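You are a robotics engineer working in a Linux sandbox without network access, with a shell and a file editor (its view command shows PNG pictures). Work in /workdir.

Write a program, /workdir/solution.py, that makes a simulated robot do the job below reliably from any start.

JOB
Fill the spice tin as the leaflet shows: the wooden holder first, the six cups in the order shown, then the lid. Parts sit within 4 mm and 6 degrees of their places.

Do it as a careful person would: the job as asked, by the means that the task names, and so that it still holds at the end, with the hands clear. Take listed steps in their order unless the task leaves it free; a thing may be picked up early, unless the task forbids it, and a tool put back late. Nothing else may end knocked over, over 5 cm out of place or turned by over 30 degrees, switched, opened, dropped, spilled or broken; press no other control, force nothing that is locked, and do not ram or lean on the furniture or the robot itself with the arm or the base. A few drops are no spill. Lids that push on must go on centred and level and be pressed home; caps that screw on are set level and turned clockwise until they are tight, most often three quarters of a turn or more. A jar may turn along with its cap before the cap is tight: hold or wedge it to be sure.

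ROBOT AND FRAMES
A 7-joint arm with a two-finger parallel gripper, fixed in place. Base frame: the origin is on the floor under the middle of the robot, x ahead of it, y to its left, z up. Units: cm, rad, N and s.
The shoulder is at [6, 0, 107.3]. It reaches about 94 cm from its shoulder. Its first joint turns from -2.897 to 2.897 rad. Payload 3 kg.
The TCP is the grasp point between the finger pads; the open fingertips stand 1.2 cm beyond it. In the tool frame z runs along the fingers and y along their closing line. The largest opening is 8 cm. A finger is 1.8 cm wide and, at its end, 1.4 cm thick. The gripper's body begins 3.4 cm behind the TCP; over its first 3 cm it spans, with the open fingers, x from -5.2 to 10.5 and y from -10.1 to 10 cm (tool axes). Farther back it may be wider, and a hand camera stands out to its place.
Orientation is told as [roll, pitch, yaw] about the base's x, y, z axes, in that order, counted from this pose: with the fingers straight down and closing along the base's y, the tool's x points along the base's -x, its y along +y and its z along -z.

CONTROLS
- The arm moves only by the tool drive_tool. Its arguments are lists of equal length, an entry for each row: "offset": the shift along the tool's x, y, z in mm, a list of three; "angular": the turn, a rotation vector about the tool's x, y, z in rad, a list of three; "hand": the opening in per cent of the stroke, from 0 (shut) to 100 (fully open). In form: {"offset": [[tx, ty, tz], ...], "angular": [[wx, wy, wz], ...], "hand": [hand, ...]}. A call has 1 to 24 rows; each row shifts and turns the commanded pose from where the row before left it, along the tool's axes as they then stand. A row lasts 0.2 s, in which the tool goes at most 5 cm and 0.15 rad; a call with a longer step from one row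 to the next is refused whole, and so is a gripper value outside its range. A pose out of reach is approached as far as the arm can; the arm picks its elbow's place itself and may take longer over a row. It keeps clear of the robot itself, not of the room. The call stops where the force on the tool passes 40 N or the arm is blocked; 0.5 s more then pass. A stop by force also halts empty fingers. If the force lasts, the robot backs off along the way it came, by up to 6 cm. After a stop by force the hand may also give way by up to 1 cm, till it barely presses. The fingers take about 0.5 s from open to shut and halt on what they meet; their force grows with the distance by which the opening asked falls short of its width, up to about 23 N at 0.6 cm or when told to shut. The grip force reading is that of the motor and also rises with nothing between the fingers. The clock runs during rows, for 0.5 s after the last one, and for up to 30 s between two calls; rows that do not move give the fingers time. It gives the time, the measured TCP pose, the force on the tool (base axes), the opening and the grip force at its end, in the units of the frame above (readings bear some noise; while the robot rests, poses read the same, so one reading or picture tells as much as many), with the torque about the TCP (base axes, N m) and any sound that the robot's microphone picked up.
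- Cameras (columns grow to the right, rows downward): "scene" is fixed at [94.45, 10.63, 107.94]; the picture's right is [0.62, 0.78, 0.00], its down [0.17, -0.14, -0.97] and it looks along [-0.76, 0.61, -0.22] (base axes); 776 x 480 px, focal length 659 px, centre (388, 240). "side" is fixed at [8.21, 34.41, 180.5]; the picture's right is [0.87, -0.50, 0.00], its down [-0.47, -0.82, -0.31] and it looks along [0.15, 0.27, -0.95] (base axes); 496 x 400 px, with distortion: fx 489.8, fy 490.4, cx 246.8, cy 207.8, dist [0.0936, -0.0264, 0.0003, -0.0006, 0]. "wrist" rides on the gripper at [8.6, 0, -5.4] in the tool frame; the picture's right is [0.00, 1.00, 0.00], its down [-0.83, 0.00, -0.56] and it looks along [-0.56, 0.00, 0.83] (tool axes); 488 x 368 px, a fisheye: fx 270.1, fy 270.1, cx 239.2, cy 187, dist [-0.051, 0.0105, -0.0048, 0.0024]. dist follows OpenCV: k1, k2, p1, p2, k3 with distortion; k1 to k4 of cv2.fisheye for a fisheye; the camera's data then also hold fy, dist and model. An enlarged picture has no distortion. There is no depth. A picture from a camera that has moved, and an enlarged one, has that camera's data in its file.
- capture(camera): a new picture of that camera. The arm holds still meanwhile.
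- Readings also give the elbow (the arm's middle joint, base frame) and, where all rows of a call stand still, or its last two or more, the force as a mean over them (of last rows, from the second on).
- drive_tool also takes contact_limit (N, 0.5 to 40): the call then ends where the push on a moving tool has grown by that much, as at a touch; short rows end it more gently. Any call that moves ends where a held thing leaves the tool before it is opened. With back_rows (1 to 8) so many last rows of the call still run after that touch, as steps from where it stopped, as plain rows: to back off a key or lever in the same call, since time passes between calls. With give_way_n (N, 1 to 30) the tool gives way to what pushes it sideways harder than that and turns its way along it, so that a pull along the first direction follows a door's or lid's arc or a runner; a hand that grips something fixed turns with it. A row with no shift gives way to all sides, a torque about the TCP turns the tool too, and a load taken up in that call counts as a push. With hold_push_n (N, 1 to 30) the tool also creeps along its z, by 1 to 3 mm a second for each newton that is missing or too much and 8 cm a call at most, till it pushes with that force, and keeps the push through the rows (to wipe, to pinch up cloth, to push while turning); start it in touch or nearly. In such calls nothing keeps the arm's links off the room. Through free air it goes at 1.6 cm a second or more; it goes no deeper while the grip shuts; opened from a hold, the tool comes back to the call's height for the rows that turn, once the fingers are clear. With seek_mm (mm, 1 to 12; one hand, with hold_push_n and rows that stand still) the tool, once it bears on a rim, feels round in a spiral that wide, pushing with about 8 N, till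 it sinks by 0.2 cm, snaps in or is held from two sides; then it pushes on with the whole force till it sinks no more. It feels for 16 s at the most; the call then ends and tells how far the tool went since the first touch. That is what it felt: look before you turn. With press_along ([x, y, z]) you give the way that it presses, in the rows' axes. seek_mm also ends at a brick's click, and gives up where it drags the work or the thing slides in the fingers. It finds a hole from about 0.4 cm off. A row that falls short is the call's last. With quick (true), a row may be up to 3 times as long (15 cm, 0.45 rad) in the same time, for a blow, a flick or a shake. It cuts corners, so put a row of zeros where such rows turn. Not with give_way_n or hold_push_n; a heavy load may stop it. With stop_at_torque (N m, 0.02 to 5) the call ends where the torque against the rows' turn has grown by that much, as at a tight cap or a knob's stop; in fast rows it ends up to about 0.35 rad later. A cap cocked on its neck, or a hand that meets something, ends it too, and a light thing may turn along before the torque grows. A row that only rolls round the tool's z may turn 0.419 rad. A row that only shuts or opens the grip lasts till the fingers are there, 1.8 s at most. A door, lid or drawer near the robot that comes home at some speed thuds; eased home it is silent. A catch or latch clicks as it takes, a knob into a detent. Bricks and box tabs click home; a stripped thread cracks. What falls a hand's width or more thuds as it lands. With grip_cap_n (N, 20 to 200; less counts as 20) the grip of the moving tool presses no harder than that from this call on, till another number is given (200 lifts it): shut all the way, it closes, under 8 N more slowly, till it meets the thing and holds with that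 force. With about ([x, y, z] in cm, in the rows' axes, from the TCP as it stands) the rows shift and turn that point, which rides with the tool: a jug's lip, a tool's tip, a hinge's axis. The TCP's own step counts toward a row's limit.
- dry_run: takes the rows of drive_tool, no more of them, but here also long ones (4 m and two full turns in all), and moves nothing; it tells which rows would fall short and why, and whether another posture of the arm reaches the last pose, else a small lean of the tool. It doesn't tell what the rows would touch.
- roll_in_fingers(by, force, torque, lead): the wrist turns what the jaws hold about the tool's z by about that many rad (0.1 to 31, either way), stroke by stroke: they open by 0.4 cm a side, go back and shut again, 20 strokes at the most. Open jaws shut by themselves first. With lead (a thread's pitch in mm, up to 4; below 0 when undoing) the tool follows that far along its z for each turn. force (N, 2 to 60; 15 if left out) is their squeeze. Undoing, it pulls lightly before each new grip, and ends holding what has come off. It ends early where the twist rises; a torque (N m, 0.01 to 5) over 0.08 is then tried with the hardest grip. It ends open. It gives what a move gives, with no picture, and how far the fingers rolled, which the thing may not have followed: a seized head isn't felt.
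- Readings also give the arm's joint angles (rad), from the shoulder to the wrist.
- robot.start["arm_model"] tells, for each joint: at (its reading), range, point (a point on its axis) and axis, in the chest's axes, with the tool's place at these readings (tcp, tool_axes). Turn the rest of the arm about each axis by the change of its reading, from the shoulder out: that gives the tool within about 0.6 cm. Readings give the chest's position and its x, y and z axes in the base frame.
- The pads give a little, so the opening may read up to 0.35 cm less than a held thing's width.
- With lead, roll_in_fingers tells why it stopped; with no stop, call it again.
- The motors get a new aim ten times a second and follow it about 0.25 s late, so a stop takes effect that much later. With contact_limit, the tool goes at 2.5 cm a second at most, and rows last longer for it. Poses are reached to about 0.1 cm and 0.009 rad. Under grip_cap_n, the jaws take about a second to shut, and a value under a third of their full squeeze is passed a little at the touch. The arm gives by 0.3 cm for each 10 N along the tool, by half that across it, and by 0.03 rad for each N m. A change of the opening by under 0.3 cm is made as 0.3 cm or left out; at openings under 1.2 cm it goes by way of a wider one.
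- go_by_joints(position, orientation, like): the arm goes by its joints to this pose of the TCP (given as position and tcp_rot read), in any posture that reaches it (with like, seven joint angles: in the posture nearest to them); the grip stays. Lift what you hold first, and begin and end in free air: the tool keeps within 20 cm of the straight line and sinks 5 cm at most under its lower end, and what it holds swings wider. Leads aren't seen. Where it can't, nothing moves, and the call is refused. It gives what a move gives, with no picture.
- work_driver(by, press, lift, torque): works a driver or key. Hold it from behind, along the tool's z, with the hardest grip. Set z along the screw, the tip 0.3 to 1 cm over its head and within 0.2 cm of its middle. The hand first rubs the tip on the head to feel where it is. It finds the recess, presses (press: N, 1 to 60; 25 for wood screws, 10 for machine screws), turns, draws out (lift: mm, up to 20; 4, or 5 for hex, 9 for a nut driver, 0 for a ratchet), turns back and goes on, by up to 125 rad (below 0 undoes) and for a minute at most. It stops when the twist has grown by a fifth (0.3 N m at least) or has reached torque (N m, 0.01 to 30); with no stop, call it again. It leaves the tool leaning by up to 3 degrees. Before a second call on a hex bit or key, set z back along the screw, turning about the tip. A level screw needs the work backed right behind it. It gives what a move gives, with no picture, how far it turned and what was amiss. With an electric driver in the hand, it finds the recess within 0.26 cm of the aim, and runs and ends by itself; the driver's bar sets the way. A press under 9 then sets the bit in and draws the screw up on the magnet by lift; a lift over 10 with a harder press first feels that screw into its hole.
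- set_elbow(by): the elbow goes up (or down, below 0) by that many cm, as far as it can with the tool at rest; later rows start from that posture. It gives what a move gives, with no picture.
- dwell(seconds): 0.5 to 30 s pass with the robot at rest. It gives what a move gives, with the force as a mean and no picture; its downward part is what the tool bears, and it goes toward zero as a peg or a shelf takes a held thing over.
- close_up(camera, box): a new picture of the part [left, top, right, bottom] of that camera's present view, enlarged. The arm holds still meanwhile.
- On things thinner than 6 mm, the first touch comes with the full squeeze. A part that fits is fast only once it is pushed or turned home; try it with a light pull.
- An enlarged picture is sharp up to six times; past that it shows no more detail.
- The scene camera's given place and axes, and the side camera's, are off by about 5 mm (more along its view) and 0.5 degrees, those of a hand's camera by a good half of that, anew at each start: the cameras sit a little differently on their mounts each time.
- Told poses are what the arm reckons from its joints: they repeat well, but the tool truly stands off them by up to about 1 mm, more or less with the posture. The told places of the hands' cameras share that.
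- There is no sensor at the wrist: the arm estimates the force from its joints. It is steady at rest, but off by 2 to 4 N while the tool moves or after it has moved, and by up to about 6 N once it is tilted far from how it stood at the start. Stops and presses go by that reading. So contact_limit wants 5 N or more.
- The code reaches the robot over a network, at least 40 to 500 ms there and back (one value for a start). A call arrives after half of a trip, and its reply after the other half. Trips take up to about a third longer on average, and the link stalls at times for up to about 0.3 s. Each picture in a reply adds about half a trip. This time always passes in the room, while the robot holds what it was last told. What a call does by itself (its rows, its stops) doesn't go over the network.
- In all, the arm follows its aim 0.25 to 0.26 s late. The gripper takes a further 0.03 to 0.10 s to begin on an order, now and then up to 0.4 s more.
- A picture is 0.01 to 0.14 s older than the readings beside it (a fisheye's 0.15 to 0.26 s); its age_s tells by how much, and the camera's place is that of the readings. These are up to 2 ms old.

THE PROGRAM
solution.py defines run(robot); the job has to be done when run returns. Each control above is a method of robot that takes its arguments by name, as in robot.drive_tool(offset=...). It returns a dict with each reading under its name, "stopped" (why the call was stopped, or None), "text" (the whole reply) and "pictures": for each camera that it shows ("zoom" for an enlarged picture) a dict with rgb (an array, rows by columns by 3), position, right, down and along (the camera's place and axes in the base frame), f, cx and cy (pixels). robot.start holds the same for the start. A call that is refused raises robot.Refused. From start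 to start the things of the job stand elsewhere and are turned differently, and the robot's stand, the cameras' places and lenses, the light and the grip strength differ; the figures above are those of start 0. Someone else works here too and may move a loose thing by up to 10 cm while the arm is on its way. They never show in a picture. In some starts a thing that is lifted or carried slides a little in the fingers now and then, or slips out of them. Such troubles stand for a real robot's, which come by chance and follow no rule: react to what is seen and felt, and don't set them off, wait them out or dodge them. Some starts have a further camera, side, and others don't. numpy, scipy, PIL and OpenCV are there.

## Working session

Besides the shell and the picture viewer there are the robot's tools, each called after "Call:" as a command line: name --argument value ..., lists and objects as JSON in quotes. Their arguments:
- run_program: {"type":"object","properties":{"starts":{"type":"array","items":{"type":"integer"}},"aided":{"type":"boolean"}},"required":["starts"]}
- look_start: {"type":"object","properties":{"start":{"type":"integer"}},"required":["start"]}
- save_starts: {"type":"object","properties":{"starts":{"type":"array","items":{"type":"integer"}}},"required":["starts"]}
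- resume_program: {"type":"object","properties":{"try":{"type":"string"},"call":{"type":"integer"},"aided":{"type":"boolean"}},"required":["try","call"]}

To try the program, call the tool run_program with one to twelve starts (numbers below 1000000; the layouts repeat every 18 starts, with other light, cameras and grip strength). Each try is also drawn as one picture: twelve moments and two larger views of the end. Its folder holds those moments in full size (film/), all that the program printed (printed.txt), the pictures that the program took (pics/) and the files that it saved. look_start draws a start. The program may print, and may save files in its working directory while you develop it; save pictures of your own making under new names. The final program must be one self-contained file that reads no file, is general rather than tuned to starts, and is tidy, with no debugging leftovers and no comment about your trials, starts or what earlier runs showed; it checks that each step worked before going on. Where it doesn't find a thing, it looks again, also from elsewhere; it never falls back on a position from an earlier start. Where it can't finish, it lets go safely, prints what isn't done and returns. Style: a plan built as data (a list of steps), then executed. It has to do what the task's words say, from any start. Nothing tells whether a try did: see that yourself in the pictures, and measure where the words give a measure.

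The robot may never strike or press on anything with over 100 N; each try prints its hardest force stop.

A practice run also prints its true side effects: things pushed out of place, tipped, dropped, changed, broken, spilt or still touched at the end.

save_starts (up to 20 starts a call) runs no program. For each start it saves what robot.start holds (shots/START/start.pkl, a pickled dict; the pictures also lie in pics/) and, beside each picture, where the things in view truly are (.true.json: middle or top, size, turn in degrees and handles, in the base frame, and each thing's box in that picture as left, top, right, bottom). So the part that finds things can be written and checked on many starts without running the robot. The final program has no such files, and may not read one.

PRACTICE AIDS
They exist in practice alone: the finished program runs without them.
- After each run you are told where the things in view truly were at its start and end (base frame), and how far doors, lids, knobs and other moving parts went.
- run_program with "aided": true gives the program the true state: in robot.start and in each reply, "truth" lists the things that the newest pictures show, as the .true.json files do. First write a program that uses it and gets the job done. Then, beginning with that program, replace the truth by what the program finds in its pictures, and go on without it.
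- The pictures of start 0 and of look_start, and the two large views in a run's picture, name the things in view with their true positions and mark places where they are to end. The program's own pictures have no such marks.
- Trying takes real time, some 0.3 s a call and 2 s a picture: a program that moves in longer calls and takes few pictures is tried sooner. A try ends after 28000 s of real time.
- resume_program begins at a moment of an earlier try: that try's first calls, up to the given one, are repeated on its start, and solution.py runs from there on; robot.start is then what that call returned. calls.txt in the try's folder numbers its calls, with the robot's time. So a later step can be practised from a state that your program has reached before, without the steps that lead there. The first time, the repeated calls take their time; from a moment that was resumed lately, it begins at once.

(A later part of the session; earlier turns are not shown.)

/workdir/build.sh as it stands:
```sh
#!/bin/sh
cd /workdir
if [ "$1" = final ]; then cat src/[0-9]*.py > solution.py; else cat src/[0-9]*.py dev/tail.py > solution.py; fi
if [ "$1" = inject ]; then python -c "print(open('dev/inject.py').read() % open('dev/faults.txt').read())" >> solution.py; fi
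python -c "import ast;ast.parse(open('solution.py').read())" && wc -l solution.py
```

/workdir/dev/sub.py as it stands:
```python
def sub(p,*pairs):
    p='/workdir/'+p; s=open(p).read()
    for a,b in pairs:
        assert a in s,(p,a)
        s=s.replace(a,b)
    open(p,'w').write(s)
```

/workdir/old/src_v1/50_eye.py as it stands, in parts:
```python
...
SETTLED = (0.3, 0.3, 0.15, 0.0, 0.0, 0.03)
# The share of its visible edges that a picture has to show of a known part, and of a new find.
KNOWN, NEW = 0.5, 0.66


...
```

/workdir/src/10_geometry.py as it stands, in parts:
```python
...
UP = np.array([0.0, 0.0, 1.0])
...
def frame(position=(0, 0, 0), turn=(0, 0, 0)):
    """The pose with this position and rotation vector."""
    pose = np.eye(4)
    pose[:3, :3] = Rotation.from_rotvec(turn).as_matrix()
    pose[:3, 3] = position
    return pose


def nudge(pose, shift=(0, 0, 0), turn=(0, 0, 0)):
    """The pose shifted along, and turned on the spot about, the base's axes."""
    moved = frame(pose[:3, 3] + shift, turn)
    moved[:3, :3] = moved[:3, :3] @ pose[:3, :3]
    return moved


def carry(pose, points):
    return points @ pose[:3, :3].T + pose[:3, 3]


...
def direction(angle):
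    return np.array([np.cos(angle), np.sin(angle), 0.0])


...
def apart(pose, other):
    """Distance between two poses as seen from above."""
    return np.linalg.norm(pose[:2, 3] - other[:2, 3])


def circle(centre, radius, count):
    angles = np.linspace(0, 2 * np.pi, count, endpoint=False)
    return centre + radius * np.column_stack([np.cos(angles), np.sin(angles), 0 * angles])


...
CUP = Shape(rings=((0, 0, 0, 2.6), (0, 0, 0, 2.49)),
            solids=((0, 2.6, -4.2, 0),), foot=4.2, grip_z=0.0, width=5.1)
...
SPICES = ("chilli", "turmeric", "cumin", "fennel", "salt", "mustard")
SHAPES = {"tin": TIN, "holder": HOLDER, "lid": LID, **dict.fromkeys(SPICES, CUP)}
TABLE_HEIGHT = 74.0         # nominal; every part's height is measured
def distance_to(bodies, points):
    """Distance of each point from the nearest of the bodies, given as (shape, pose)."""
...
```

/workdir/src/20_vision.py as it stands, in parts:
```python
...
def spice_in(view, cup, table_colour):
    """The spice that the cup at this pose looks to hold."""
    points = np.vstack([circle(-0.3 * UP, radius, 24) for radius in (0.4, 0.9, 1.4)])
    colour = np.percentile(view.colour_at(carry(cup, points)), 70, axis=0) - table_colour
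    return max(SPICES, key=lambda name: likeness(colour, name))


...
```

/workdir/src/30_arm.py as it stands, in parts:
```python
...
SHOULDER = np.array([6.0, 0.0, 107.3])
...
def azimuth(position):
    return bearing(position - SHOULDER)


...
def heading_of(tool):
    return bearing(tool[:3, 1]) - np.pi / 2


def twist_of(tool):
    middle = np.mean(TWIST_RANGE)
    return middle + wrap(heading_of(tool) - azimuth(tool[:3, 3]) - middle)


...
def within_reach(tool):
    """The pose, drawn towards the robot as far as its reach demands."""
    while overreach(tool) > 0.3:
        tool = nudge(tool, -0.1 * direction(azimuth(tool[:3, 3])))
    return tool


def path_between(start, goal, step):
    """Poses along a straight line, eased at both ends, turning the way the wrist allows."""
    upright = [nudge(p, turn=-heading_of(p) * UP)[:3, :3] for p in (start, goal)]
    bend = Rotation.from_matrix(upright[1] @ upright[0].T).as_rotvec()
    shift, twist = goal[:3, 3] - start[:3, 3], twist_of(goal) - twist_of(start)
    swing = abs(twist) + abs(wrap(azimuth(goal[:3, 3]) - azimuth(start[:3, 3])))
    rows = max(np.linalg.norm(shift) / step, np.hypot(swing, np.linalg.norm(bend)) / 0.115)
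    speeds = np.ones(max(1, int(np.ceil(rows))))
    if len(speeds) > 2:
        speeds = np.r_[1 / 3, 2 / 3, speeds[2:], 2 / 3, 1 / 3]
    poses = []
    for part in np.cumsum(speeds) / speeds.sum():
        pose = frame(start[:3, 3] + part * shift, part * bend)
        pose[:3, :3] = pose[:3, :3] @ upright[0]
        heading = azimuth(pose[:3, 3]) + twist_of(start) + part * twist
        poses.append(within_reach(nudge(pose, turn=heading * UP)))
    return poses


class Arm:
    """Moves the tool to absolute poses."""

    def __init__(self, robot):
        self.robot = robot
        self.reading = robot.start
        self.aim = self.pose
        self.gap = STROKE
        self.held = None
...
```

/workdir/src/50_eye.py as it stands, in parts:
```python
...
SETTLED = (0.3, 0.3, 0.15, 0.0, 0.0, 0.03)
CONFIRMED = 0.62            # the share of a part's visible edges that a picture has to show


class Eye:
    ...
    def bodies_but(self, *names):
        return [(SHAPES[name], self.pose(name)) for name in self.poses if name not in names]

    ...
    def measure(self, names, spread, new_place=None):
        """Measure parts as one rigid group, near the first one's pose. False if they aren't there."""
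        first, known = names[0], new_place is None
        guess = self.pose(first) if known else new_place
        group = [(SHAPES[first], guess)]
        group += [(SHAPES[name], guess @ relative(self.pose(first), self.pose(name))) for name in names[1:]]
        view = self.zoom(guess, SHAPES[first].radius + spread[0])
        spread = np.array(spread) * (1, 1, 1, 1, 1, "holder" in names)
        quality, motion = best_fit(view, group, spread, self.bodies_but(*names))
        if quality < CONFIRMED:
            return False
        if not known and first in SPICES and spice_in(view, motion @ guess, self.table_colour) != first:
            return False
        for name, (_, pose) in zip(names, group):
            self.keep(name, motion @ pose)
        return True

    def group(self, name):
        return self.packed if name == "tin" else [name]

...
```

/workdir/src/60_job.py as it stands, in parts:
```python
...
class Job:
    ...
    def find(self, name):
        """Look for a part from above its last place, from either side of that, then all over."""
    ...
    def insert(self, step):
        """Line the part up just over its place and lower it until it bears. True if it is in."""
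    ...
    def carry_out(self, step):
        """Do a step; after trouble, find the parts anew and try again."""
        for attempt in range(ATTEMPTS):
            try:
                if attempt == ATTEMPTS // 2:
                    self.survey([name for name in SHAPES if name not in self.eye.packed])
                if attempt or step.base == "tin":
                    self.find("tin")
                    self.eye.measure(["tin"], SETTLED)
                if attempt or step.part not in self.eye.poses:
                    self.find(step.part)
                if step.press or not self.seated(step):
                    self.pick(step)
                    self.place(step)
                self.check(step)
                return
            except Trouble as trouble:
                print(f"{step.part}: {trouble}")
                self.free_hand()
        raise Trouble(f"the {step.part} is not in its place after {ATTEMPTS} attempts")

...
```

Call:
run_program --starts '[36,37,38,39]' --aided true

```text
start 36: the program ran to its end; ended at 540 s after 367 calls; force stops 0; side effects: none; picture: runs/011_start36/film.png
truly, at the start (base frame, cm): spice tin middle [20.7, 72.6, 76.6], turned 180.0 degrees; wooden cup holder middle [-6.2, 70.4, 76.1], turned -167.0 degrees; turmeric cup middle [26.2, 54.2, 76.1], turned -119.0 degrees; chilli cup middle [-4.6, 50.6, 76.1], turned -162.0 degrees; fennel cup middle [49.0, 56.6, 76.1], turned -144.0 degrees; cumin cup middle [-12.6, 52.3, 76.1], turned -83.0 degrees; mustard cup middle [38.7, 59.1, 76.1], turned -15.0 degrees; salt cup middle [12.6, 57.4, 76.1], turned 114.0 degrees; spice tin lid middle [44.4, 77.1, 75.6], turned 82.0 degrees; idli plate middle [70.0, 59.0, 75.2], turned -160.0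 degrees
truly, at the end (base frame, cm): spice tin middle [20.7, 72.6, 76.6], turned 180.0 degrees; wooden cup holder middle [20.7, 72.6, 76.5], turned 178.0 degrees; turmeric cup middle [27.0, 72.4, 76.5], turned 139.0 degrees; chilli cup middle [24.0, 78.0, 76.5], turned 170.0 degrees; fennel cup middle [17.8, 78.2, 76.5], turned -81.0 degrees; cumin cup middle [14.5, 72.9, 76.5], turned -20.0 degrees; mustard cup middle [17.4, 67.4, 76.5], turned 164.0 degrees; salt cup middle [23.7, 67.3, 76.5], turned 135.0 degrees; spice tin lid middle [20.8, 72.7, 80.2], turned 99.0 degrees
INJECT ('slip', 'holder', 'bring', 0.6)
holder: injected slip
chilli: it is not between the fingers
INJECT ('slip', 'turmeric', 'bring', 0.4)
turmeric: injected slip
INJECT ('tin', 'cumin', 'bring', (6, -4, 0))
INJECT ('slip', 'salt', 'insert', 0.1)
salt: injected slip
INJECT ('slip', 'lid', 'bring', 0.6)
lid: injected slip
The tin is filled and its lid is on.

start 37: the program ran to its end; ended at 325 s after 198 calls; force stops 0; side effects: none; picture: runs/011_start37/film.png
truly, at the start (base frame, cm): spice tin middle [14.7, 70.1, 76.6], turned -168.0 degrees; wooden cup holder middle [-9.6, 70.4, 76.1], turned -6.0 degrees; turmeric cup middle [30.4, 48.2, 76.1], turned 114.0 degrees; chilli cup middle [-14.9, 53.1, 76.1], turned -159.0 degrees; fennel cup middle [8.4, 45.1, 76.1], turned 169.0 degrees; cumin cup middle [-12.0, 44.4, 76.1], turned 90.0 degrees; mustard cup middle [19.5, 49.3, 76.1], turned -81.0 degrees; salt cup middle [-2.0, 45.4, 76.1], turned -89.0 degrees; spice tin lid middle [40.8, 68.8, 75.6], turned -11.0 degrees
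truly, at the end (base frame, cm): spice tin middle [14.7, 70.1, 76.6], turned -168.0 degrees; wooden cup holder middle [14.7, 70.2, 76.5], turned 63.0 degrees; turmeric cup middle [30.4, 48.2, 76.1], turned 114.0 degrees; chilli cup middle [11.4, 75.3, 77.6], turned 105.0 degrees; fennel cup middle [8.4, 45.1, 76.1], turned 169.0 degrees; cumin cup middle [-12.0, 44.4, 76.1], turned 90.0 degrees; mustard cup middle [19.5, 49.3, 76.1], turned -81.0 degrees; salt cup middle [-2.0, 45.4, 76.1], turned -89.0 degrees; spice tin lid middle [40.8, 68.8, 75.6], turned -11.0 degrees
INJECT ('tin', 'holder', 'bring', (3, 2, 0))
holder: the tin is not where it was
INJECT ('slip', 'chilli', 'bring', 0.9)
chilli: injected slip
chilli: the chilli is not where it was
chilli: it is out of reach
Stopped: row 1 steps farther than a row can; nothing moved. Not done: chilli, turmeric, cumin, fennel, salt, mustard, lid

start 38: the program ran to its end; ended at 457 s after 267 calls; force stops 0; side effects: none; picture: runs/011_start38/film.png
truly, at the start (base frame, cm): spice tin middle [25.0, 74.7, 76.6], turned -177.0 degrees; wooden cup holder middle [-1.0, 67.9, 76.1], turned -169.0 degrees; turmeric cup middle [38.9, 55.4, 76.1], turned 172.0 degrees; chilli cup middle [-8.7, 51.7, 76.1], turned -57.0 degrees; fennel cup middle [47.9, 56.1, 76.1], turned 96.0 degrees; cumin cup middle [18.1, 55.8, 76.1], turned 124.0 degrees; mustard cup middle [29.4, 54.8, 76.1], turned 8.0 degrees; salt cup middle [9.4, 51.2, 76.1], turned 163.0 degrees; spice tin lid middle [50.8, 72.2, 75.6], turned -180.0 degrees
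truly, at the end (base frame, cm): spice tin middle [25.0, 74.7, 76.6], turned -177.0 degrees; wooden cup holder middle [24.9, 74.8, 76.5], turned 175.0 degrees; turmeric cup middle [31.1, 74.4, 76.5], turned 98.0 degrees; chilli cup middle [28.4, 80.0, 76.5], turned -101.0 degrees; fennel cup middle [47.9, 56.1, 76.1], turned 96.0 degrees; cumin cup middle [21.4, 69.7, 77.5], turned -176.0 degrees; mustard cup middle [29.4, 54.8, 76.1], turned 8.0 degrees; salt cup middle [9.4, 51.2, 76.1], turned 163.0 degrees; spice tin lid middle [50.8, 72.2, 75.6], turned -180.0 degrees
INJECT ('slip', 'holder', 'insert', 0.1)
holder: injected slip
INJECT ('slip', 'cumin', 'bring', 0.75)
cumin: injected slip
cumin: it is out of reach
cumin: it is out of reach
Stopped: row 1 steps farther than a row can; nothing moved. Not done: cumin, fennel, salt, mustard, lid

start 39: the program ran to its end; ended at 572 s after 394 calls; force stops 0; side effects: none; picture: runs/011_start39/film.png
truly, at the start (base frame, cm): spice tin middle [11.3, 74.0, 76.6], turned 165.0 degrees; wooden cup holder middle [-14.8, 73.1, 76.1], turned 94.0 degrees; turmeric cup middle [43.9, 56.9, 76.1], turned 35.0 degrees; chilli cup middle [-18.2, 56.2, 76.1], turned -27.0 degrees; fennel cup middle [25.5, 55.3, 76.1], turned -108.0 degrees; cumin cup middle [34.1, 51.3, 76.1], turned 161.0 degrees; mustard cup middle [17.1, 54.8, 76.1], turned 1.0 degrees; salt cup middle [-5.6, 56.1, 76.1], turned 89.0 degrees; spice tin lid middle [38.4, 74.9, 75.6], turned -176.0 degrees; idli plate middle [65.0, 59.0, 75.2], turned -160.0 degrees
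truly, at the end (base frame, cm): spice tin middle [11.3, 74.0, 76.6], turned 165.0 degrees; wooden cup holder middle [11.3, 74.2, 76.5], turned 65.0 degrees; turmeric cup middle [17.5, 74.8, 76.5], turned -24.0 degrees; chilli cup middle [14.0, 79.9, 76.5], turned -67.0 degrees; fennel cup middle [7.7, 79.3, 76.5], turned -52.0 degrees; cumin cup middle [5.1, 73.6, 76.5], turned -84.0 degrees; mustard cup middle [8.9, 68.5, 77.6], turned 152.0 degrees; salt cup middle [15.0, 69.2, 76.5], turned 104.0 degrees; spice tin lid middle [38.4, 74.9, 75.6], turned -176.0 degrees
INJECT ('slip', 'holder', 'bring', 1.0)
holder: injected slip
INJECT ('slip', 'mustard', 'bring', 0.85)
mustard: injected slip
mustard: the mustard is not where it was
mustard: the mustard is not where it was
Stopped: row 1 steps farther than a row can; nothing moved. Not done: mustard, lid
```

```bash
cd /workdir && for s in 37 38 39; do echo == $s; tac runs/011_start$s/dev.txt | sed '/INJECT/q' | tac | grep -v "survey.* OK\|WIDE" | cut -c1-220 | sed 's/tin+[a-z+]*/tin+/' | awk '!/ mv / || NR>0' | grep -v "mv find\|mv free" | head -34; done
```

```text
== 37
INJECT ('slip', 'chilli', 'bring', 0.9)
TROUBLE injected slip
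#41 find tin+ OK q [0.93] at [14.72 70.17 79.08] d [-0.    0.01 -0.02] tilt [-0. -0.] yaw -0.1 f412 TRUE err [ 0.02  0.07 -0.02] tilt 0
#42  tin OK q [1.0] at [14.74 70.16 79.08] d [ 0.01 -0.   -0.01] tilt [-0. -0.] yaw -0.0 f453 TRUE err [ 0.04  0.06 -0.02] tilt 0
#44 find chil FAIL q [1.0] at [-12.08  44.44  78.18] d [ 0.03  0.11 -0.02] tilt [-0. -0.] yaw -0.0 f1057 TRUE err [-23.48 -30.86  -0.62] tilt 78
#45 find chil FAIL q [1.0] at [-12.09  44.45  78.21] d [0.02 0.11 0.01] tilt [-0.4 -0.3] yaw 0.0 f991 TRUE err [-23.49 -30.85  -0.59] tilt 78
#46 find chil FAIL q [0.28, 0.2, 0.31] at [-38.58  51.48  78.8 ] d [-3.67  0.4  -1.9 ] tilt [ 24.8 -10.5] yaw 3.5 f1239 TRUE err [-49.98 -23.82  -0.  ] tilt 78
#47 find chil FAIL q [1.0] at [-12.09  44.45  78.22] d [-0.13 -0.04 -2.48] tilt [-0.4 -0.3] yaw 0.0 f911 TRUE err [-23.49 -30.85  -0.58] tilt 78
#48 find chil FAIL q [0.33, 0.27, 0.33] at [-34.09  50.06  82.67] d [-0.98 -0.43 -0.53] tilt [12.4 14.5] yaw -0.1 f1062 TRUE err [-45.49 -25.24   3.87] tilt 78
#49 find chil OK q [0.52, 0.23, 0.89] at [-33.74  50.36  86.69] d [0.87 0.32 3.49] tilt [-0.1 -0.3] yaw 0.0 f1045 TRUE err [-45.14 -24.94   7.89] tilt 78
     mv pick t203 n11  to [-33.79  50.39  94.63] tw 0.03 lean 0.00 err [-0.05  0.03 -0.06] 0.000 F [-0.5 -0.7  0.2] op 8.0 j7 0.21  
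#50 pick chil FAIL q [0.11, 0.07, 0.13] at [-32.22  50.96  86.27] d [ 1.51  0.6  -0.42] tilt [-0.1 -0.3] yaw -0.0 f1052 TRUE err [-43.62 -24.34   7.47] tilt 78 inhand [ 0.59 -1.52  8.37]
TROUBLE the chilli is not where it was
#53 find tin+ OK q [0.93] at [14.72 70.16 79.09] d [-0.02  0.2  -0.01] tilt [-0. -0.] yaw 0.0 f409 TRUE err [ 0.02  0.06 -0.01] tilt 0
#54  tin OK q [1.0] at [14.73 70.16 79.08] d [ 0.01  0.   -0.01] tilt [-0. -0.] yaw -0.0 f454 TRUE err [ 0.03  0.06 -0.02] tilt 0
#56 find chil FAIL q [0.32, 0.29, 0.27] at [-51.86  50.33  77.72] d [-0.42  0.12 -0.48] tilt [-0. -0.] yaw 0.0 f1742 TRUE err [-63.26 -24.97  -1.08] tilt 78
#57 find chil FAIL q [0.46, 0.43, 0.38] at [-53.03  50.57  76.36] d [-1.6   0.36 -1.84] tilt [ 0.2 -0.6] yaw -0.0 f1517 TRUE err [-64.43 -24.73  -2.44] tilt 78
#58 find chil FAIL q [0.37, 0.26, 0.39] at [-49.94  49.96  80.12] d [-0.9   0.05 -0.58] tilt [  6.5 -15.5] yaw 1.2 f1364 TRUE err [-61.34 -25.34   1.32] tilt 78
#59 find chil FAIL q [0.37, 0.27, 0.32] at [-47.97  48.68  82.31] d [-1.18 -0.78 -0.89] tilt [ 7.1 18. ] yaw -0.0 f1187 TRUE err [-59.37 -26.62   3.51] tilt 78
#61 find chil FAIL q [0.16, 0.16, 0.35] at [-52.7   58.34  77.62] d [ 0.98 -0.56 -0.58] tilt [ 0. -0.] yaw 0.0 f1563 TRUE err [-64.1  -16.96  -1.18] tilt 78
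#62 find chil FAIL q [0.3, 0.32, 0.3] at [-52.18  58.21  78.18] d [ 0.   -0.25 -0.02] tilt [ 0. -0.] yaw 0.0 f1578 TRUE err [-63.58 -17.09  -0.62] tilt 78
#63 find chil FAIL q [0.4, 0.15, 0.21] at [-53.48  58.68  77.49] d [ 0.21 -0.23 -0.71] tilt [21.5 -6.4] yaw 0.0 f1364 TRUE err [-64.88 -16.62  -1.31] tilt 78
#64 find chil FAIL q [0.43, 0.31, 0.23] at [-52.4   58.33  78.56] d [-0.21 -0.13  0.36] tilt [16.1  4.3] yaw 0.0 f1383 TRUE err [-63.8  -16.97  -0.24] tilt 78
#65 find chil FAIL q [0.43, 0.4, 0.2] at [-50.61  57.84  80.33] d [ 0.23 -0.31 -0.37] tilt [10.8  4.5] yaw 0.0 f1219 TRUE err [-62.01 -17.46   1.53] tilt 78
#66 find chil FAIL q [0.5, 0.31, 0.48] at [-54.7   59.75  82.03] d [-1.01  0.54  1.33] tilt [13.7 -3.3] yaw 0.0 f1177 TRUE err [-66.1  -15.55   3.23] tilt 78
#67 find chil FAIL q [0.4, 0.42, 0.32] at [-49.6   57.56  81.09] d [-0.26 -0.15  0.39] tilt [2.3 1.5] yaw 0.0 f1231 TRUE err [-61.   -17.74   2.29] tilt 78
#68 find chil FAIL q [0.53, 0.49, 0.51] at [-54.65  59.75  82.07] d [-0.96  0.09 -1.13] tilt [13.5 -4.3] yaw -0.0 f993 TRUE err [-66.05 -15.55   3.27] tilt 78
#69 find chil FAIL q [0.47, 0.44, 0.43] at [-48.01  57.16  83.05] d [-0.02 -0.25 -0.15] tilt [6.6 9.5] yaw 0.0 f1081 TRUE err [-59.41 -18.14   4.25] tilt 78
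#71 find chil FAIL q [1.0] at [-12.43  44.43  78.6 ] d [ 2.55 -0.38 -2.1 ] tilt [0.5 0.2] yaw 0.0 f1220 TRUE err [-23.83 -30.87  -0.2 ] tilt 78
#73 find/survey chil FAIL q [0.27, 0.28, 0.29] at [29.35 95.61 78.12] d [ 0.28 -0.04 -0.08] tilt [ 0. -0.] yaw 0.0 f1820 TRUE err [17.95 20.31 -0.68] tilt 78
#74 find/survey chil FAIL q [1.0] at [-12.05  44.58  78.07] d [-0.17  0.09 -0.13] tilt [-0. -0.] yaw -0.0 f1620 TRUE err [-23.45 -30.72  -0.73] tilt 78
#75 find/survey chil FAIL q [0.33, 0.34, 0.41] at [27.28 96.52 78.85] d [-0.14  0.43  0.65] tilt [-0. -0.] yaw -0.0 f1820 TRUE err [15.88 21.22  0.05] tilt 78
TROUBLE it is out of reach
     mv survey t264 n3  to [ 17.37  44.69 107.26] tw -0.00 lean -0.12 err [ 0.01  0.12 -0.04] 0.002 F [ 0.9 -1.5 -0.8] op 8.0 j7 -0.02  
== 38
INJECT ('slip', 'cumin', 'bring', 0.75)
TROUBLE injected slip
#59 find tin+ OK q [0.73, 0.71, 0.73] at [25.09 75.09 78.86] d [-0.03  0.42 -0.24] tilt [0. 0.] yaw -0.1 f406 TRUE err [ 0.09  0.39 -0.24] tilt 0
#60  tin OK q [1.0] at [25.03 74.77 79.01] d [-0.05 -0.32  0.15] tilt [0. 0.] yaw -0.0 f456 TRUE err [ 0.03  0.07 -0.09] tilt 0
#62 find cumi FAIL q [0.07, 0.08, 0.07] at [30.43 70.01 78.32] d [-0.03  0.25  0.12] tilt [0. 0.] yaw -0.0 f1820 TRUE err [9.03 0.31 0.72] tilt 53
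#63 find cumi FAIL q [0.38, 0.08, 0.76] at [30.83 73.67 79.06] d [0.36 3.9  0.86] tilt [1.1 1.2] yaw 0.1 f1699 TRUE err [9.43 3.97 1.46] tilt 53
#64 find cumi FAIL q [0.44, 0.49, 0.51] at [29.69 71.19 81.  ] d [ 1.18  1.87 -2.2 ] tilt [2.6 3.8] yaw 0.0 f1426 TRUE err [8.29 1.49 3.4 ] tilt 53
#66 find cumi FAIL q [0.05, 0.04, 0.04] at [31.83 69.56 78.58] d [ 1.21 -0.36  0.38] tilt [ 0. -0.] yaw -0.0 f1196 TRUE err [10.43 -0.14  0.98] tilt 53
#67 find cumi FAIL q [0.6, 0.45, 0.0] at [30.88 73.4  77.07] d [ 0.26  0.93 -1.13] tilt [-0. -0.] yaw -0.0 f1195 TRUE err [ 9.48  3.7  -0.53] tilt 53
#68 find cumi FAIL q [0.34, 0.06, 0.82] at [31.09 73.88 79.11] d [0.48 3.96 0.91] tilt [-0.1  1.3] yaw -0.2 f1045 TRUE err [9.69 4.18 1.51] tilt 53
#69 find cumi FAIL q [1.0] at [31.2  74.36 78.56] d [0.59 1.89 0.36] tilt [-0.   0.1] yaw 0.0 f1055 TRUE err [9.8  4.66 0.96] tilt 53
#70 find cumi FAIL q [0.51, 0.25, 1.0] at [31.2  74.37 78.56] d [ 0.44  4.15 -2.14] tilt [-0.   0.1] yaw -0.0 f892 TRUE err [9.8  4.67 0.96] tilt 53
#71 find cumi FAIL q [0.27, 0.22, 0.51] at [22.41 79.26 77.01] d [ 0.34  3.79 -3.69] tilt [-0.   0.1] yaw -0.0 f1212 TRUE err [ 1.01  9.56 -0.59] tilt 53
#72 find cumi FAIL q [0.27, 0.23, 0.27] at [21.75 67.03 80.82] d [-0.61 -0.19  0.12] tilt [21.1 11.3] yaw -0.0 f1223 TRUE err [ 0.35 -2.67  3.22] tilt 53
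#73 find cumi FAIL q [0.41, 0.28, 0.51] at [30.74 72.24 80.93] d [ 0.88  3.97 -2.27] tilt [1.  4.6] yaw 0.0 f801 TRUE err [9.34 2.54 3.33] tilt 53
#74 find cumi FAIL q [0.25, 0.21, 0.31] at [23.22 74.16 82.41] d [ 1.15  1.55 -0.79] tilt [-11.2   4.9] yaw 0.4 f1077 TRUE err [1.82 4.46 4.81] tilt 53
#76 find cumi FAIL q [0.14, 0.03, 0.26] at [26.37 68.06 78.06] d [ 2.35  0.54 -0.14] tilt [0. 0.] yaw 0.0 f1650 TRUE err [ 4.97 -1.64  0.46] tilt 53
#77 find cumi FAIL q [0.26, 0.1, 0.44] at [26.47 68.21 77.86] d [ 2.46  0.69 -0.34] tilt [-0.5  1.3] yaw -0.2 f1458 TRUE err [ 5.07 -1.49  0.26] tilt 53
#78 find cumi FAIL q [0.28, 0.08, 0.26] at [19.27 74.95 81.89] d [ 1.71  1.43 -1.31] tilt [-4.8  6.8] yaw 0.0 f1017 TRUE err [-2.13  5.25  4.29] tilt 53
#80 find/survey cumi FAIL q [0.32, 0.31, 0.34] at [31.11 95.76 78.45] d [-0.35 -0.74  0.25] tilt [-0. -0.] yaw 0.0 f1820 TRUE err [ 9.71 26.06  0.85] tilt 53
#81 find/survey cumi FAIL q [0.26, 0.26, 0.26] at [34.93 96.59 78.18] d [-0.28  0.09 -0.02] tilt [ 0. -0.] yaw 0.0 f1820 TRUE err [13.53 26.89  0.58] tilt 53
#82 find/survey cumi FAIL q [0.3, 0.22, 0.31] at [31.02 94.42 79.2 ] d [0.16 0.47 1.  ] tilt [-0. -0.] yaw 0.0 f1820 TRUE err [ 9.62 24.72  1.6 ] tilt 53
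#83 find/survey cumi FAIL q [0.54, 0.46, 0.6] at [30.69 93.91 78.  ] d [-0.78 -2.59 -0.2 ] tilt [ 21.3 -32.4] yaw 3.0 f1820 TRUE err [ 9.29 24.21  0.4 ] tilt 53
#84 find/survey cumi FAIL q [0.31, 0.42, 0.32] at [35.37 96.47 78.14] d [ 0.15 -0.03 -0.06] tilt [-7.3  1.9] yaw 0.0 f1820 TRUE err [13.97 26.77  0.54] tilt 53
TROUBLE it is out of reach
#87 find tin+ OK q [0.9, 0.9, 0.9] at [25.02 74.75 78.99] d [-0.01  0.18 -0.11] tilt [0. 0.] yaw 0.1 f407 TRUE err [ 0.02  0.05 -0.11] tilt 0
#88  tin OK q [1.0] at [25.03 74.75 78.99] d [ 0. -0.  0.] tilt [0. 0.] yaw -0.0 f452 TRUE err [ 0.03  0.05 -0.11] tilt 0
#90 find cumi FAIL q [0.29, 0.33, 0.32] at [ 35.78 102.74  78.06] d [-0.01 -0.12 -0.14] tilt [0. 0.] yaw -0.0 f1820 TRUE err [14.38 33.04  0.46] tilt 53
#91 find cumi FAIL q [0.37, 0.22, 0.36] at [31.8  91.98 77.76] d [ 1.12 -1.28 -0.44] tilt [0. 0.] yaw 0.0 f1820 TRUE err [10.4  22.28  0.16] tilt 53
#92 find cumi FAIL q [0.25, 0.22, 0.32] at [31.38 94.22 78.95] d [ 0.09 -1.58  0.75] tilt [-0. -0.] yaw 0.0 f1820 TRUE err [ 9.98 24.52  1.35] tilt 53
#93 find cumi FAIL q [0.43, 0.38, 0.69] at [ 36.25 102.66  78.45] d [ 0.46 -0.19  0.25] tilt [19.7 35.1] yaw -0.1 f1820 TRUE err [14.85 32.96  0.85] tilt 53
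#94 find cumi FAIL q [0.47, 0.35, 0.44] at [30.2  92.31 79.23] d [-0.49 -0.95  1.03] tilt [ 26.1 -19.1] yaw -0.0 f1820 TRUE err [ 8.8  22.61  1.63] tilt 53
#95 find cumi FAIL q [0.48, 0.4, 0.51] at [30.52 93.07 78.52] d [-0.76 -2.74  0.32] tilt [ 23.9 -26.8] yaw -0.8 f1820 TRUE err [ 9.12 23.37  0.92] tilt 53
#96 find cumi FAIL q [0.39, 0.42, 0.4] at [33.96 98.39 80.14] d [-0.33 -0.27 -0.56] tilt [ 6.4 -8.9] yaw -0.0 f1820 TRUE err [12.56 28.69  2.54] tilt 53
== 39
INJECT ('slip', 'mustard', 'bring', 0.85)
     mv bring t345 n2  to [16.72 55.77 85.04] tw 0.13 lean -0.00 err [-0.    0.01 -0.05] 0.002 F [ 0.1 -3.  -1.4] op 5.04 j7 0.03  
TROUBLE injected slip
#96 find tin+ OK q [0.94] at [11.27 74.16 79.14] d [-0.14  0.    0.04] tilt [ 0. -0.] yaw 0.4 f404 TRUE err [-0.03  0.16  0.04] tilt 0
#97  tin OK q [1.0] at [11.28 74.15 79.1 ] d [ 0.01 -0.02 -0.04] tilt [ 0. -0.] yaw -0.0 f441 TRUE err [-0.02  0.15 -0.  ] tilt 0
#99 find must FAIL q [0.25, 0.23, 0.25] at [ 8.39 68.82 78.96] d [0.99 0.32 0.76] tilt [ 0. -0.] yaw 0.0 f1780 TRUE err [-0.51  0.32  0.56] tilt 74
#100 find must FAIL q [0.24, 0.24, 0.28] at [ 5.69 67.94 78.  ] d [-1.71 -0.56 -0.2 ] tilt [-23.4 -29.4] yaw 1.4 f1555 TRUE err [-3.21 -0.56 -0.4 ] tilt 74
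#101 find must FAIL q [1.0] at [10.01 74.99 84.35] d [-0.09  0.34  1.15] tilt [-6.4 26.6] yaw 0.0 f1415 TRUE err [1.11 6.49 5.95] tilt 74
#103 find must FAIL q [0.22, 0.22, 0.33] at [16.74 37.59 76.21] d [-0.41 -0.91 -1.99] tilt [0. 0.] yaw -0.0 f1381 TRUE err [  7.84 -30.91  -2.19] tilt 74
#104 find must FAIL q [0.11, 0.11, 0.11] at [36.47 74.59 78.03] d [ 0.13  1.29 -0.17] tilt [-0.  0.] yaw 0.0 f846 TRUE err [27.57  6.09 -0.37] tilt 74
#105 find must FAIL q [0.23, 0.23, 0.16] at [ 9.62 67.11 78.22] d [-0.03 -0.34  0.02] tilt [ 0. -0.] yaw -0.0 f1662 TRUE err [ 0.72 -1.39 -0.18] tilt 74
#106 find must FAIL q [0.4, 0.28, 0.41] at [16.69 37.48 76.06] d [-0.46 -1.03 -2.14] tilt [0.6 2.3] yaw 0.0 f1222 TRUE err [  7.79 -31.02  -2.34] tilt 74
#107 find must FAIL q [0.26, 0.15, 0.4] at [35.48 75.03 81.8 ] d [-0.86  1.73  3.6 ] tilt [ 5.3 33. ] yaw 1.3 f745 TRUE err [26.58  6.53  3.4 ] tilt 74
#108 find must FAIL q [0.0, 0.38, 0.28] at [ 9.67 67.25 78.14] d [ 0.02 -0.21 -0.06] tilt [3.7 4.1] yaw -0.0 f1445 TRUE err [ 0.77 -1.25 -0.26] tilt 74
#109 find must FAIL q [0.3, 0.22, 0.39] at [16.83 37.71 76.64] d [-1.07 -2.   -4.06] tilt [25.8 39.4] yaw -6.6 f1066 TRUE err [  7.93 -30.79  -1.76] tilt 74
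#110 find must FAIL q [0.13, 0.08, 0.11] at [16.8  37.73 82.16] d [0.56 1.77 1.46] tilt [-9.9  5.9] yaw 0.0 f1076 TRUE err [  7.9  -30.77   3.76] tilt 74
#111 find must FAIL q [0.0, 0.37, 0.0] at [11.24 65.97 80.78] d [-0.06  0.01  0.08] tilt [-1.2 -4.4] yaw -0.0 f1284 TRUE err [ 2.34 -2.53  2.38] tilt 74
#112 find must FAIL q [0.45, 0.29, 0.43] at [19.41 43.56 85.4 ] d [0.31 0.26 2.2 ] tilt [1.6 1.9] yaw -0.0 f946 TRUE err [ 10.51 -24.94   7.  ] tilt 74
#113 find must FAIL q [0.33, 0.19, 0.42] at [19.42 43.59 85.36] d [1.52 2.39 2.16] tilt [0.3 0.2] yaw 0.0 f952 TRUE err [ 10.52 -24.91   6.96] tilt 74
#114 find must FAIL q [0.31, 0.38, 0.33] at [12.35 64.61 83.49] d [0.   0.15 0.29] tilt [ 7.7 -2.6] yaw 0.0 f1143 TRUE err [ 3.45 -3.89  5.09] tilt 74
#116 find must FAIL q [0.28, 0.29, 0.28] at [ 7.5  40.47 78.09] d [-0.05  0.02 -0.11] tilt [0. 0.] yaw 0.0 f1223 TRUE err [ -1.4  -28.03  -0.31] tilt 74
#117 find must FAIL q [0.17, 0.17, 0.17] at [ 5.   44.62 78.09] d [ 0.   -0.04 -0.11] tilt [ 0. -0.] yaw 0.0 f1100 TRUE err [ -3.9  -23.88  -0.31] tilt 74
#118 find must FAIL q [0.11, 0.12, 0.11] at [10.28 44.63 78.13] d [-0.27 -0.02 -0.07] tilt [-0. -0.] yaw -0.0 f1383 TRUE err [  1.38 -23.87  -0.27] tilt 74
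#119 find must FAIL q [0.44, 0.28, 0.45] at [ 7.34 39.34 76.01] d [-0.21 -1.11 -2.19] tilt [-0.3  1. ] yaw 0.0 f1073 TRUE err [ -1.56 -29.16  -2.39] tilt 74
#120 find must FAIL q [0.28, 0.15, 0.31] at [ 4.53 44.18 74.42] d [-0.46 -0.47 -3.78] tilt [ 28.7 -36.9] yaw 2.8 f957 TRUE err [ -4.37 -24.32  -3.98] tilt 74
#121 find must FAIL q [0.34, 0.16, 0.33] at [ 9.07 42.9  79.  ] d [-1.48 -1.75  0.8 ] tilt [-24.4 -22.4] yaw 0.0 f1219 TRUE err [  0.17 -25.6    0.6 ] tilt 74
#122 find must FAIL q [0.11, 0.11, 1.0] at [36.24 39.7  78.79] d [-0.11  1.05 -1.91] tilt [ -0.2 -46.9] yaw -5.0 f1364 TRUE err [ 27.34 -28.8    0.39] tilt 74
#123 find must FAIL q [0.32, 0.26, 0.35] at [ 8.75 44.49 82.35] d [1.2  2.69 1.65] tilt [-15.5 -19.4] yaw -2.8 f931 TRUE err [ -0.15 -24.01   3.95] tilt 74
#124 find must FAIL q [0.33, 0.21, 0.33] at [ 8.54 45.54 82.72] d [0.4  1.04 2.02] tilt [ -5.3 -14.3] yaw 0.0 f968 TRUE err [ -0.36 -22.96   4.32] tilt 74
#125 find must FAIL q [0.44, 0.34, 0.44] at [ 8.52 45.82 85.52] d [0.08 0.27 2.32] tilt [0.1 3.7] yaw 0.0 f844 TRUE err [ -0.38 -22.68   7.12] tilt 74
#126 find must FAIL q [0.12, 0.11, 1.0] at [32.86 41.34 81.12] d [-0.34  0.88 -2.08] tilt [  0.1 -47. ] yaw -1.9 f1166 TRUE err [ 23.96 -27.16   2.72] tilt 74
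#127 find must FAIL q [0.15, 0.14, 0.14] at [ 7.33 39.44 83.75] d [-0.06  0.18  0.55] tilt [  2.2 -13.5] yaw 0.0 f779 TRUE err [ -1.57 -29.06   5.35] tilt 74
#129 find/survey must FAIL q [0.11, 0.11, 0.12] at [39.36 18.74 78.81] d [0.18 0.15 0.61] tilt [-0.  0.] yaw 0.0 f993 TRUE err [ 30.46 -49.76   0.41] tilt 74
#130 find/survey must FAIL q [0.1, 0.06, 0.08] at [42.8  18.43 78.19] d [-0.28 -0.15 -0.01] tilt [-0.  0.] yaw 0.0 f365 TRUE err [ 33.9  -50.07  -0.21] tilt 74
```

```bash
cd /workdir && for s in 37 38 39; do echo == $s; grep " mv \|TROUBLE" runs/011_start$s/dev.txt | tail -9 | cut -c1-150; done; grep -h -B1 "TROUBLE it slipped" runs/0{07,08,09,10}*/dev.txt | grep " mv " | sed 's/err.*op/op/' | cut -c1-140
```

```text
== 37
     mv survey t283 n21  to [ -7.65  43.93 107.31] tw -0.00 lean -0.12 err [-0.04 -0.01  0.01] 0.004 F [ 0.9 -1.8  0.6] op 8.0 j7 -0.07  
     mv survey t289 n10  to [ -2.99  59.35 107.23] tw 0.00 lean -0.12 err [ 0.    0.03 -0.07] 0.004 F [ 0.3 -2.2 -0.6] op 8.0 j7 0.07  
     mv survey t296 n12  to [ 20.84  58.16 107.31] tw -0.00 lean -0.12 err [0.02 0.02 0.01] 0.003 F [ 0.8 -1.4 -0.4] op 8.0 j7 0.03  
     mv survey t303 n12  to [ 42.29  47.85 107.3 ] tw 0.00 lean -0.12 err [-0.    0.07  0.  ] 0.004 F [-0.6 -0.3 -0.5] op 8.0 j7 -0.01  
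     mv survey t311 n16  to [ 49.61  14.6  107.37] tw 0.00 lean -0.12 err [-0.04  0.08  0.07] 0.006 F [ 0.4 -2.5 -0.2] op 8.0 j7 0.05  
     mv survey t319 n30  to [ -9.17  29.6  107.3 ] tw -0.00 lean -0.12 err [16.2  -4.05  0.  ] 0.279 F [ 0.4  0.3 -0.5] op 8.0 j7 0.39  
     mv withdraw/free_hand t320 n2  to [ -9.12  29.58 107.29] tw -0.00 lean -0.12 err [ 0.05 -0.02 -0.01] 0.002 F [ 1.4  0.  -0.1] op 8.0 j7 0.39  
     mv withdraw/free_hand t321 n2  to [ -9.12  29.58 107.28] tw -0.00 lean -0.12 err [ 0.04 -0.02 -0.02] 0.002 F [ 1.2  0.3 -0.1] op 8.0 j7 0.39  
     mv withdraw t325 n14  to [ 17.39  44.61 107.33] tw 0.00 lean -0.11 err [0.03 0.04 0.03] 0.006 F [ 1.5 -0.3 -1.1] op 8.0 j7 0.25  
== 38
     mv survey t414 n21  to [ -6.24  44.27 107.3 ] tw -0.00 lean -0.12 err [ 0.   -0.07  0.  ] 0.004 F [-1.4 -1.6  0.3] op 7.94 j7 -0.05  
     mv survey t420 n10  to [ -1.13  59.52 107.31] tw 0.01 lean -0.12 err [ 0.02 -0.05  0.01] 0.005 F [-1.7 -1.3  0.5] op 7.94 j7 0.04  
     mv survey t428 n12  to [ 22.62  57.63 107.3 ] tw 0.00 lean -0.12 err [ 0.01 -0.02  0.  ] 0.002 F [-2.   0.1 -0.8] op 7.94 j7 0.02  
     mv survey t435 n12  to [ 43.81  46.65 107.28] tw 0.00 lean -0.12 err [ 0.06  0.02 -0.02] 0.006 F [-3.  -0.3 -0.5] op 7.94 j7 -0.02  
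     mv survey t443 n16  to [ 50.06  13.18 107.24] tw -0.00 lean -0.12 err [-0.02  0.02 -0.06] 0.005 F [-2.  -1.1  0. ] op 7.94 j7 0.06  
     mv survey t451 n30  to [ -9.23  30.26 107.28] tw 0.00 lean -0.12 err [15.08 -4.34 -0.02] 0.253 F [-0.7  0.1  0.4] op 7.94 j7 0.38  
     mv withdraw/free_hand t452 n2  to [ -9.19  30.25 107.28] tw -0.00 lean -0.12 err [ 0.04 -0.01 -0.  ] 0.003 F [-0.7  0.   0.3] op 7.94 j7 0.38  
     mv withdraw/free_hand t454 n2  to [ -9.19  30.26 107.28] tw -0.00 lean -0.12 err [ 0.03  0.   -0.  ] 0.003 F [-0.8  0.1  0.2] op 7.94 j7 0.38  
     mv withdraw t457 n14  to [ 18.81  44.14 107.3 ] tw 0.00 lean -0.12 err [ 0.07 -0.06  0.  ] 0.004 F [-1.7  0.4 -0.3] op 7.94 j7 0.24  
== 39
     mv survey t534 n21  to [ -9.65  43.19 107.27] tw -0.00 lean -0.12 err [ 0.04 -0.05 -0.03] 0.002 F [ 0.6 -1.6  1.2] op 7.96 j7 -0.13  
     mv survey t540 n10  to [ -5.79  58.8  107.28] tw 0.00 lean -0.13 err [ 0.02 -0.03 -0.02] 0.008 F [-2.2 -3.   0.3] op 7.96 j7 0.11  
     mv survey t546 n12  to [ 18.11  58.8  107.35] tw 0.00 lean -0.12 err [0.08 0.02 0.05] 0.003 F [-0.6  0.  -1.7] op 7.96 j7 0.08  
     mv survey t552 n12  to [ 39.98  49.49 107.28] tw 0.00 lean -0.12 err [ 0.01  0.03 -0.02] 0.003 F [-0.5 -1.8 -0.4] op 7.96 j7 0.05  
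     mv survey t558 n16  to [ 48.9   16.64 107.3 ] tw -0.00 lean -0.12 err [-0.    0.05  0.  ] 0.003 F [-1.1  0.4  0.9] op 7.96 j7 -0.01  
     mv survey t567 n30  to [ -8.58  28.36 107.32] tw -0.01 lean -0.12 err [18.36 -3.75  0.02] 0.329 F [ 0.9 -1.5 -0.5] op 7.96 j7 0.39  
     mv withdraw/free_hand t568 n2  to [ -8.54  28.36 107.31] tw -0.00 lean -0.12 err [ 0.04  0.   -0.01] 0.002 F [ 0.4 -1.8 -0.2] op 7.96 j7 0.39  
     mv withdraw/free_hand t569 n2  to [ -8.54  28.36 107.31] tw -0.00 lean -0.12 err [ 0.03  0.   -0.01] 0.000 F [ 0.4 -1.9 -0.2] op 7.96 j7 0.39  
     mv withdraw t572 n13  to [ 15.3   45.11 107.32] tw 0.00 lean -0.12 err [0.08 0.04 0.02] 0.003 F [ 0.1 -2.4  0.1] op 7.96 j7 0.21  
     mv pick t59 n6  to [ 0.84 58.98 84.43] tw 0.02 lean 0.00 opped in row 5: the held thing left the tool; the commanded pose is now the me
     mv pick t316 n6  to [46.24 40.72 84.94] tw -0.00 lean 0.01 opped in row 5: the held thing left the tool; the commande 
     mv pick t631 n6  to [ 6.48 41.45 85.08] tw 0.01 lean 0.00 opped in row 6: the held thing left the tool; the commande 
     mv pick t319 n6  to [ 9.48 51.64 84.73] tw -0.02 lean 0.01 opped in row 5: the held thing left the tool; the commande 
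     mv pick t319 n6  to [11.3  50.14 85.07] tw 0.02 lean -0.00 opped in row 6: the held thing left the tool; the commande 
     mv pick t598 n6  to [29.31 50.71 85.03] tw -0.00 lean 0.00 opped in row 6: the held thing left the tool; the commande 
     mv bring t241 n16  to [35.17 50.75 85.02] tw 0.24 lean -0.00 opped in row 7: the held thing left the tool; the commande 
     mv lift t318 n6  to [22.23 51.59 85.11] tw -0.05 lean -0.00 opped in row 6: the held thing left the tool; the commande 
     mv lift t145 n6  to [26.22 53.57 85.08] tw 0.01 lean -0.00 opped in row 6: the held thing left the tool; the commande 
     mv bring t397 n10  to [31.38 70.09 83.49] tw 0.05 lean 0.21 opped in row 5: the held thing left the tool; the commande 
     mv bring t58 n10  to [ 3.49 71.04 84.41] tw -0.03 lean 0.00 opped in row 5: the held thing left the tool; the commande 
     mv lift t131 n6  to [-4.46 50.48 84.38] tw -0.03 lean 0.10 opped in row 5: the held thing left the tool; the commande 
```

```bash
cd /workdir && python - <<'E'
import sys; sys.path.insert(0,'dev')
from sub import sub
s=open('src/30_arm.py').read()
old=s[s.index('def path_between'):s.index('class Arm:')]
sub('src/30_arm.py',(old,'''def path_between(start, goal, step):
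    """Poses on an arc about the shoulder, eased at both ends, turning the way the wrist allows."""
    upright = [nudge(pose, turn=-heading_of(pose) * UP)[:3, :3] for pose in (start, goal)]
    bend = Rotation.from_matrix(upright[1] @ upright[0].T).as_rotvec()
    first, last = (np.array([apart(pose, frame(SHOULDER)), pose[2, 3], azimuth(pose[:3, 3]), twist_of(pose)])
                   for pose in (start, goal))
    outward, upward, swing, twist = change = last - first
    length = np.linalg.norm([outward, upward, swing * max(first[0], last[0])])
    rows = max(length / step, np.hypot(abs(swing) + abs(twist), np.linalg.norm(bend)) / 0.115)
    speeds = np.ones(max(1, int(np.ceil(rows))))
    if len(speeds) > 2:
        speeds = np.r_[1 / 3, 2 / 3, speeds[2:], 2 / 3, 1 / 3]
    poses = []
    for part in np.cumsum(speeds) / speeds.sum():
        radius, height, angle, twisted = first + part * change
        pose = frame((*(SHOULDER + radius * direction(angle))[:2], height), part * bend)
        pose[:3, :3] = pose[:3, :3] @ upright[0]
        poses.append(within_reach(nudge(pose, turn=(angle + twisted) * UP)))
    return poses


'''))
sub('src/50_eye.py',
('''CONFIRMED = 0.62            # the share of a part's visible edges that a picture has to show
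''','''# The share of its visible edges that a picture has to show of a known part, and of a new find.
KNOWN, NEW = 0.62, 0.7
'''),
('''        if quality < CONFIRMED:
            return False
        if not known and first in SPICES and spice_in(view, motion @ guess, self.table_colour) != first:
            return False
''','''        if quality < (KNOWN if known else NEW) or not (known or self.plausible(first, motion @ guess, view)):
            return False
'''),
('''    def group(self, name):
''','''    def plausible(self, name, pose, view):
        """Whether a find stands on the table or on another part, and a cup holds the right spice."""
        shape = SHAPES[name]
        underside = carry(pose, np.vstack([circle(-shape.foot * UP, share * shape.radius, 72)
                                           for share in (0.4, 0.7, 1.0)]))
        stands = np.abs(underside[:, 2] - TABLE_HEIGHT).max() < 1.0
        leans = distance_to(self.bodies_but(*self.group(name)), underside).min() < 0.6
        return (stands or leans) and (shape is not CUP or spice_in(view, pose, self.table_colour) == name)

    def group(self, name):
'''))
sub('src/60_job.py',('''            except Trouble as trouble:
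                print(f"{step.part}: {trouble}")''','''            except (Trouble, self.robot.Refused) as trouble:
                print(f"{step.part}: {trouble}")'''))
E
grep -h "survey.* OK" runs/01[01]*/dev.txt | grep -o "TRUE err \[[^]]*" | awk -F'[][ ]+' '{print $NF}' | sort -n | sed -n '1,3p;$p'; grep -h -A22 "TROUBLE it slipped" runs/010_start{17,18,10}/dev.txt | grep "find.* OK" | cut -c1-170; ./build.sh
```

```text
-0.76
-0.55
-0.53
1.39
#38 find tin+hold+chil OK q [0.97] at [15.31 69.83 79.03] d [-0.    0.15 -0.07] tilt [0. 0.] yaw -0.1 f388 TRUE err [-0.09  0.03 -0.07] tilt 0
#40 find turm OK q [1.0] at [21.9  55.88 78.21] d [-0.03  0.07  0.01] tilt [0. 0.] yaw 0.0 f1512 TRUE err [-0.1  -0.02  0.01] tilt 0
#100 find tin+hold+chil+turm+cumi+fenn+salt+must OK q [0.99] at [15.28 69.86 79.08] d [-0.08  0.2  -0.02] tilt [0. 0.] yaw 0.1 f390 TRUE err [-0.12  0.06 -0.02] tilt 0
#102 find lid OK q [0.91] at [35.28 70.54 74.68] d [ 0.07  0.15 -0.17] tilt [ 0. -0.] yaw 0.0 f496 TRUE err [-0.02  0.04 -0.17] tilt 0
#19 find tin OK q [0.97] at [20.76 72.59 79.25] d [ 0.06 -0.1   0.15] tilt [0. 0.] yaw -0.0 f399 TRUE err [ 0.06 -0.01  0.15] tilt 0
#21 find hold OK q [1.0] at [-0.92 70.65 75.82] d [0.   0.02 0.22] tilt [-0.  0.] yaw -20.3 f499 TRUE err [0.08 0.05 0.22] tilt 0
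#34 find tin+hold OK q [0.93] at [20.73 72.59 79.29] d [-0.07 -0.03  0.19] tilt [0. 0.] yaw -0.1 f402 TRUE err [ 0.03 -0.01  0.19] tilt 0
#36 find chil OK q [1.0] at [-4.48 50.92 78.35] d [-0.03  0.06  0.15] tilt [-0.  0.] yaw 0.0 f1538 TRUE err [0.02 0.02 0.15] tilt 0
#61 find tin+hold+chil+turm+cumi OK q [0.93] at [20.99 60.52 79.1 ] d [-0.01  0.25  0.  ] tilt [ 0. -0.] yaw 0.0 f376 TRUE err [-0.01  0.12  0.  ] tilt 0
#63 find fenn OK q [0.94] at [41.01 46.35 78.22] d [0.09 0.02 0.02] tilt [ 0. -0.] yaw -0.0 f1391 TRUE err [0.01 0.05 0.02] tilt 0
1111 solution.py
```

```bash
cd /workdir && grep -H "survey.* OK" runs/010*/dev.txt runs/009*/dev.txt | python -c "
import sys,re,numpy as np
Z=sorted((float(re.search(r'TRUE err \[(.*?)\]',l).group(1).split()[2]),l[5:40]) for l in sys.stdin if 'TRUE' in l); print(Z[:3],Z[-3:])"
cat > dev/sum.py <<'E'
import sys,glob,re,numpy as np
np.set_printoptions(precision=2,suppress=True)
for f in sorted(sum((glob.glob(a+'/dev.txt') for a in sys.argv[1:]),[])):
    L=open(f).read().splitlines(); last=''
    n=sum(' mv lift' in l for l in L); fails=[l.split()[0]+' '+' '.join(l.split()[1:3])[:22]+' '+re.search(r'q \[.*?\]',l).group(0) for l in L if ' FAIL ' in l and 'survey' not in l and 'find' not in l]
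    print(f[5:-8],'lifts',n,fails)
    for i,l in enumerate(L):
        if l.startswith('TROUBLE'):
            mv=[m for m in L[max(0,i-3):i] if ' mv ' in m][-1:] or ['']
            print('    ',l[8:60],'|',re.sub(r' tw .*?(stopped in row \d+|$)',r' \1',mv[0].strip())[:80])
E
```

```text
[(-0.86, '009_start11/dev.txt:#4 survey chil '), (-0.76, '010_start26/dev.txt:#4 survey lid O'), (-0.75, '009_start11/dev.txt:#1 survey tin O')] [(0.9, '009_start10/dev.txt:#8 survey salt '), (1.03, '009_start10/dev.txt:#2 survey hold '), (1.04, '010_start10/dev.txt:#2 survey hold ')]
```

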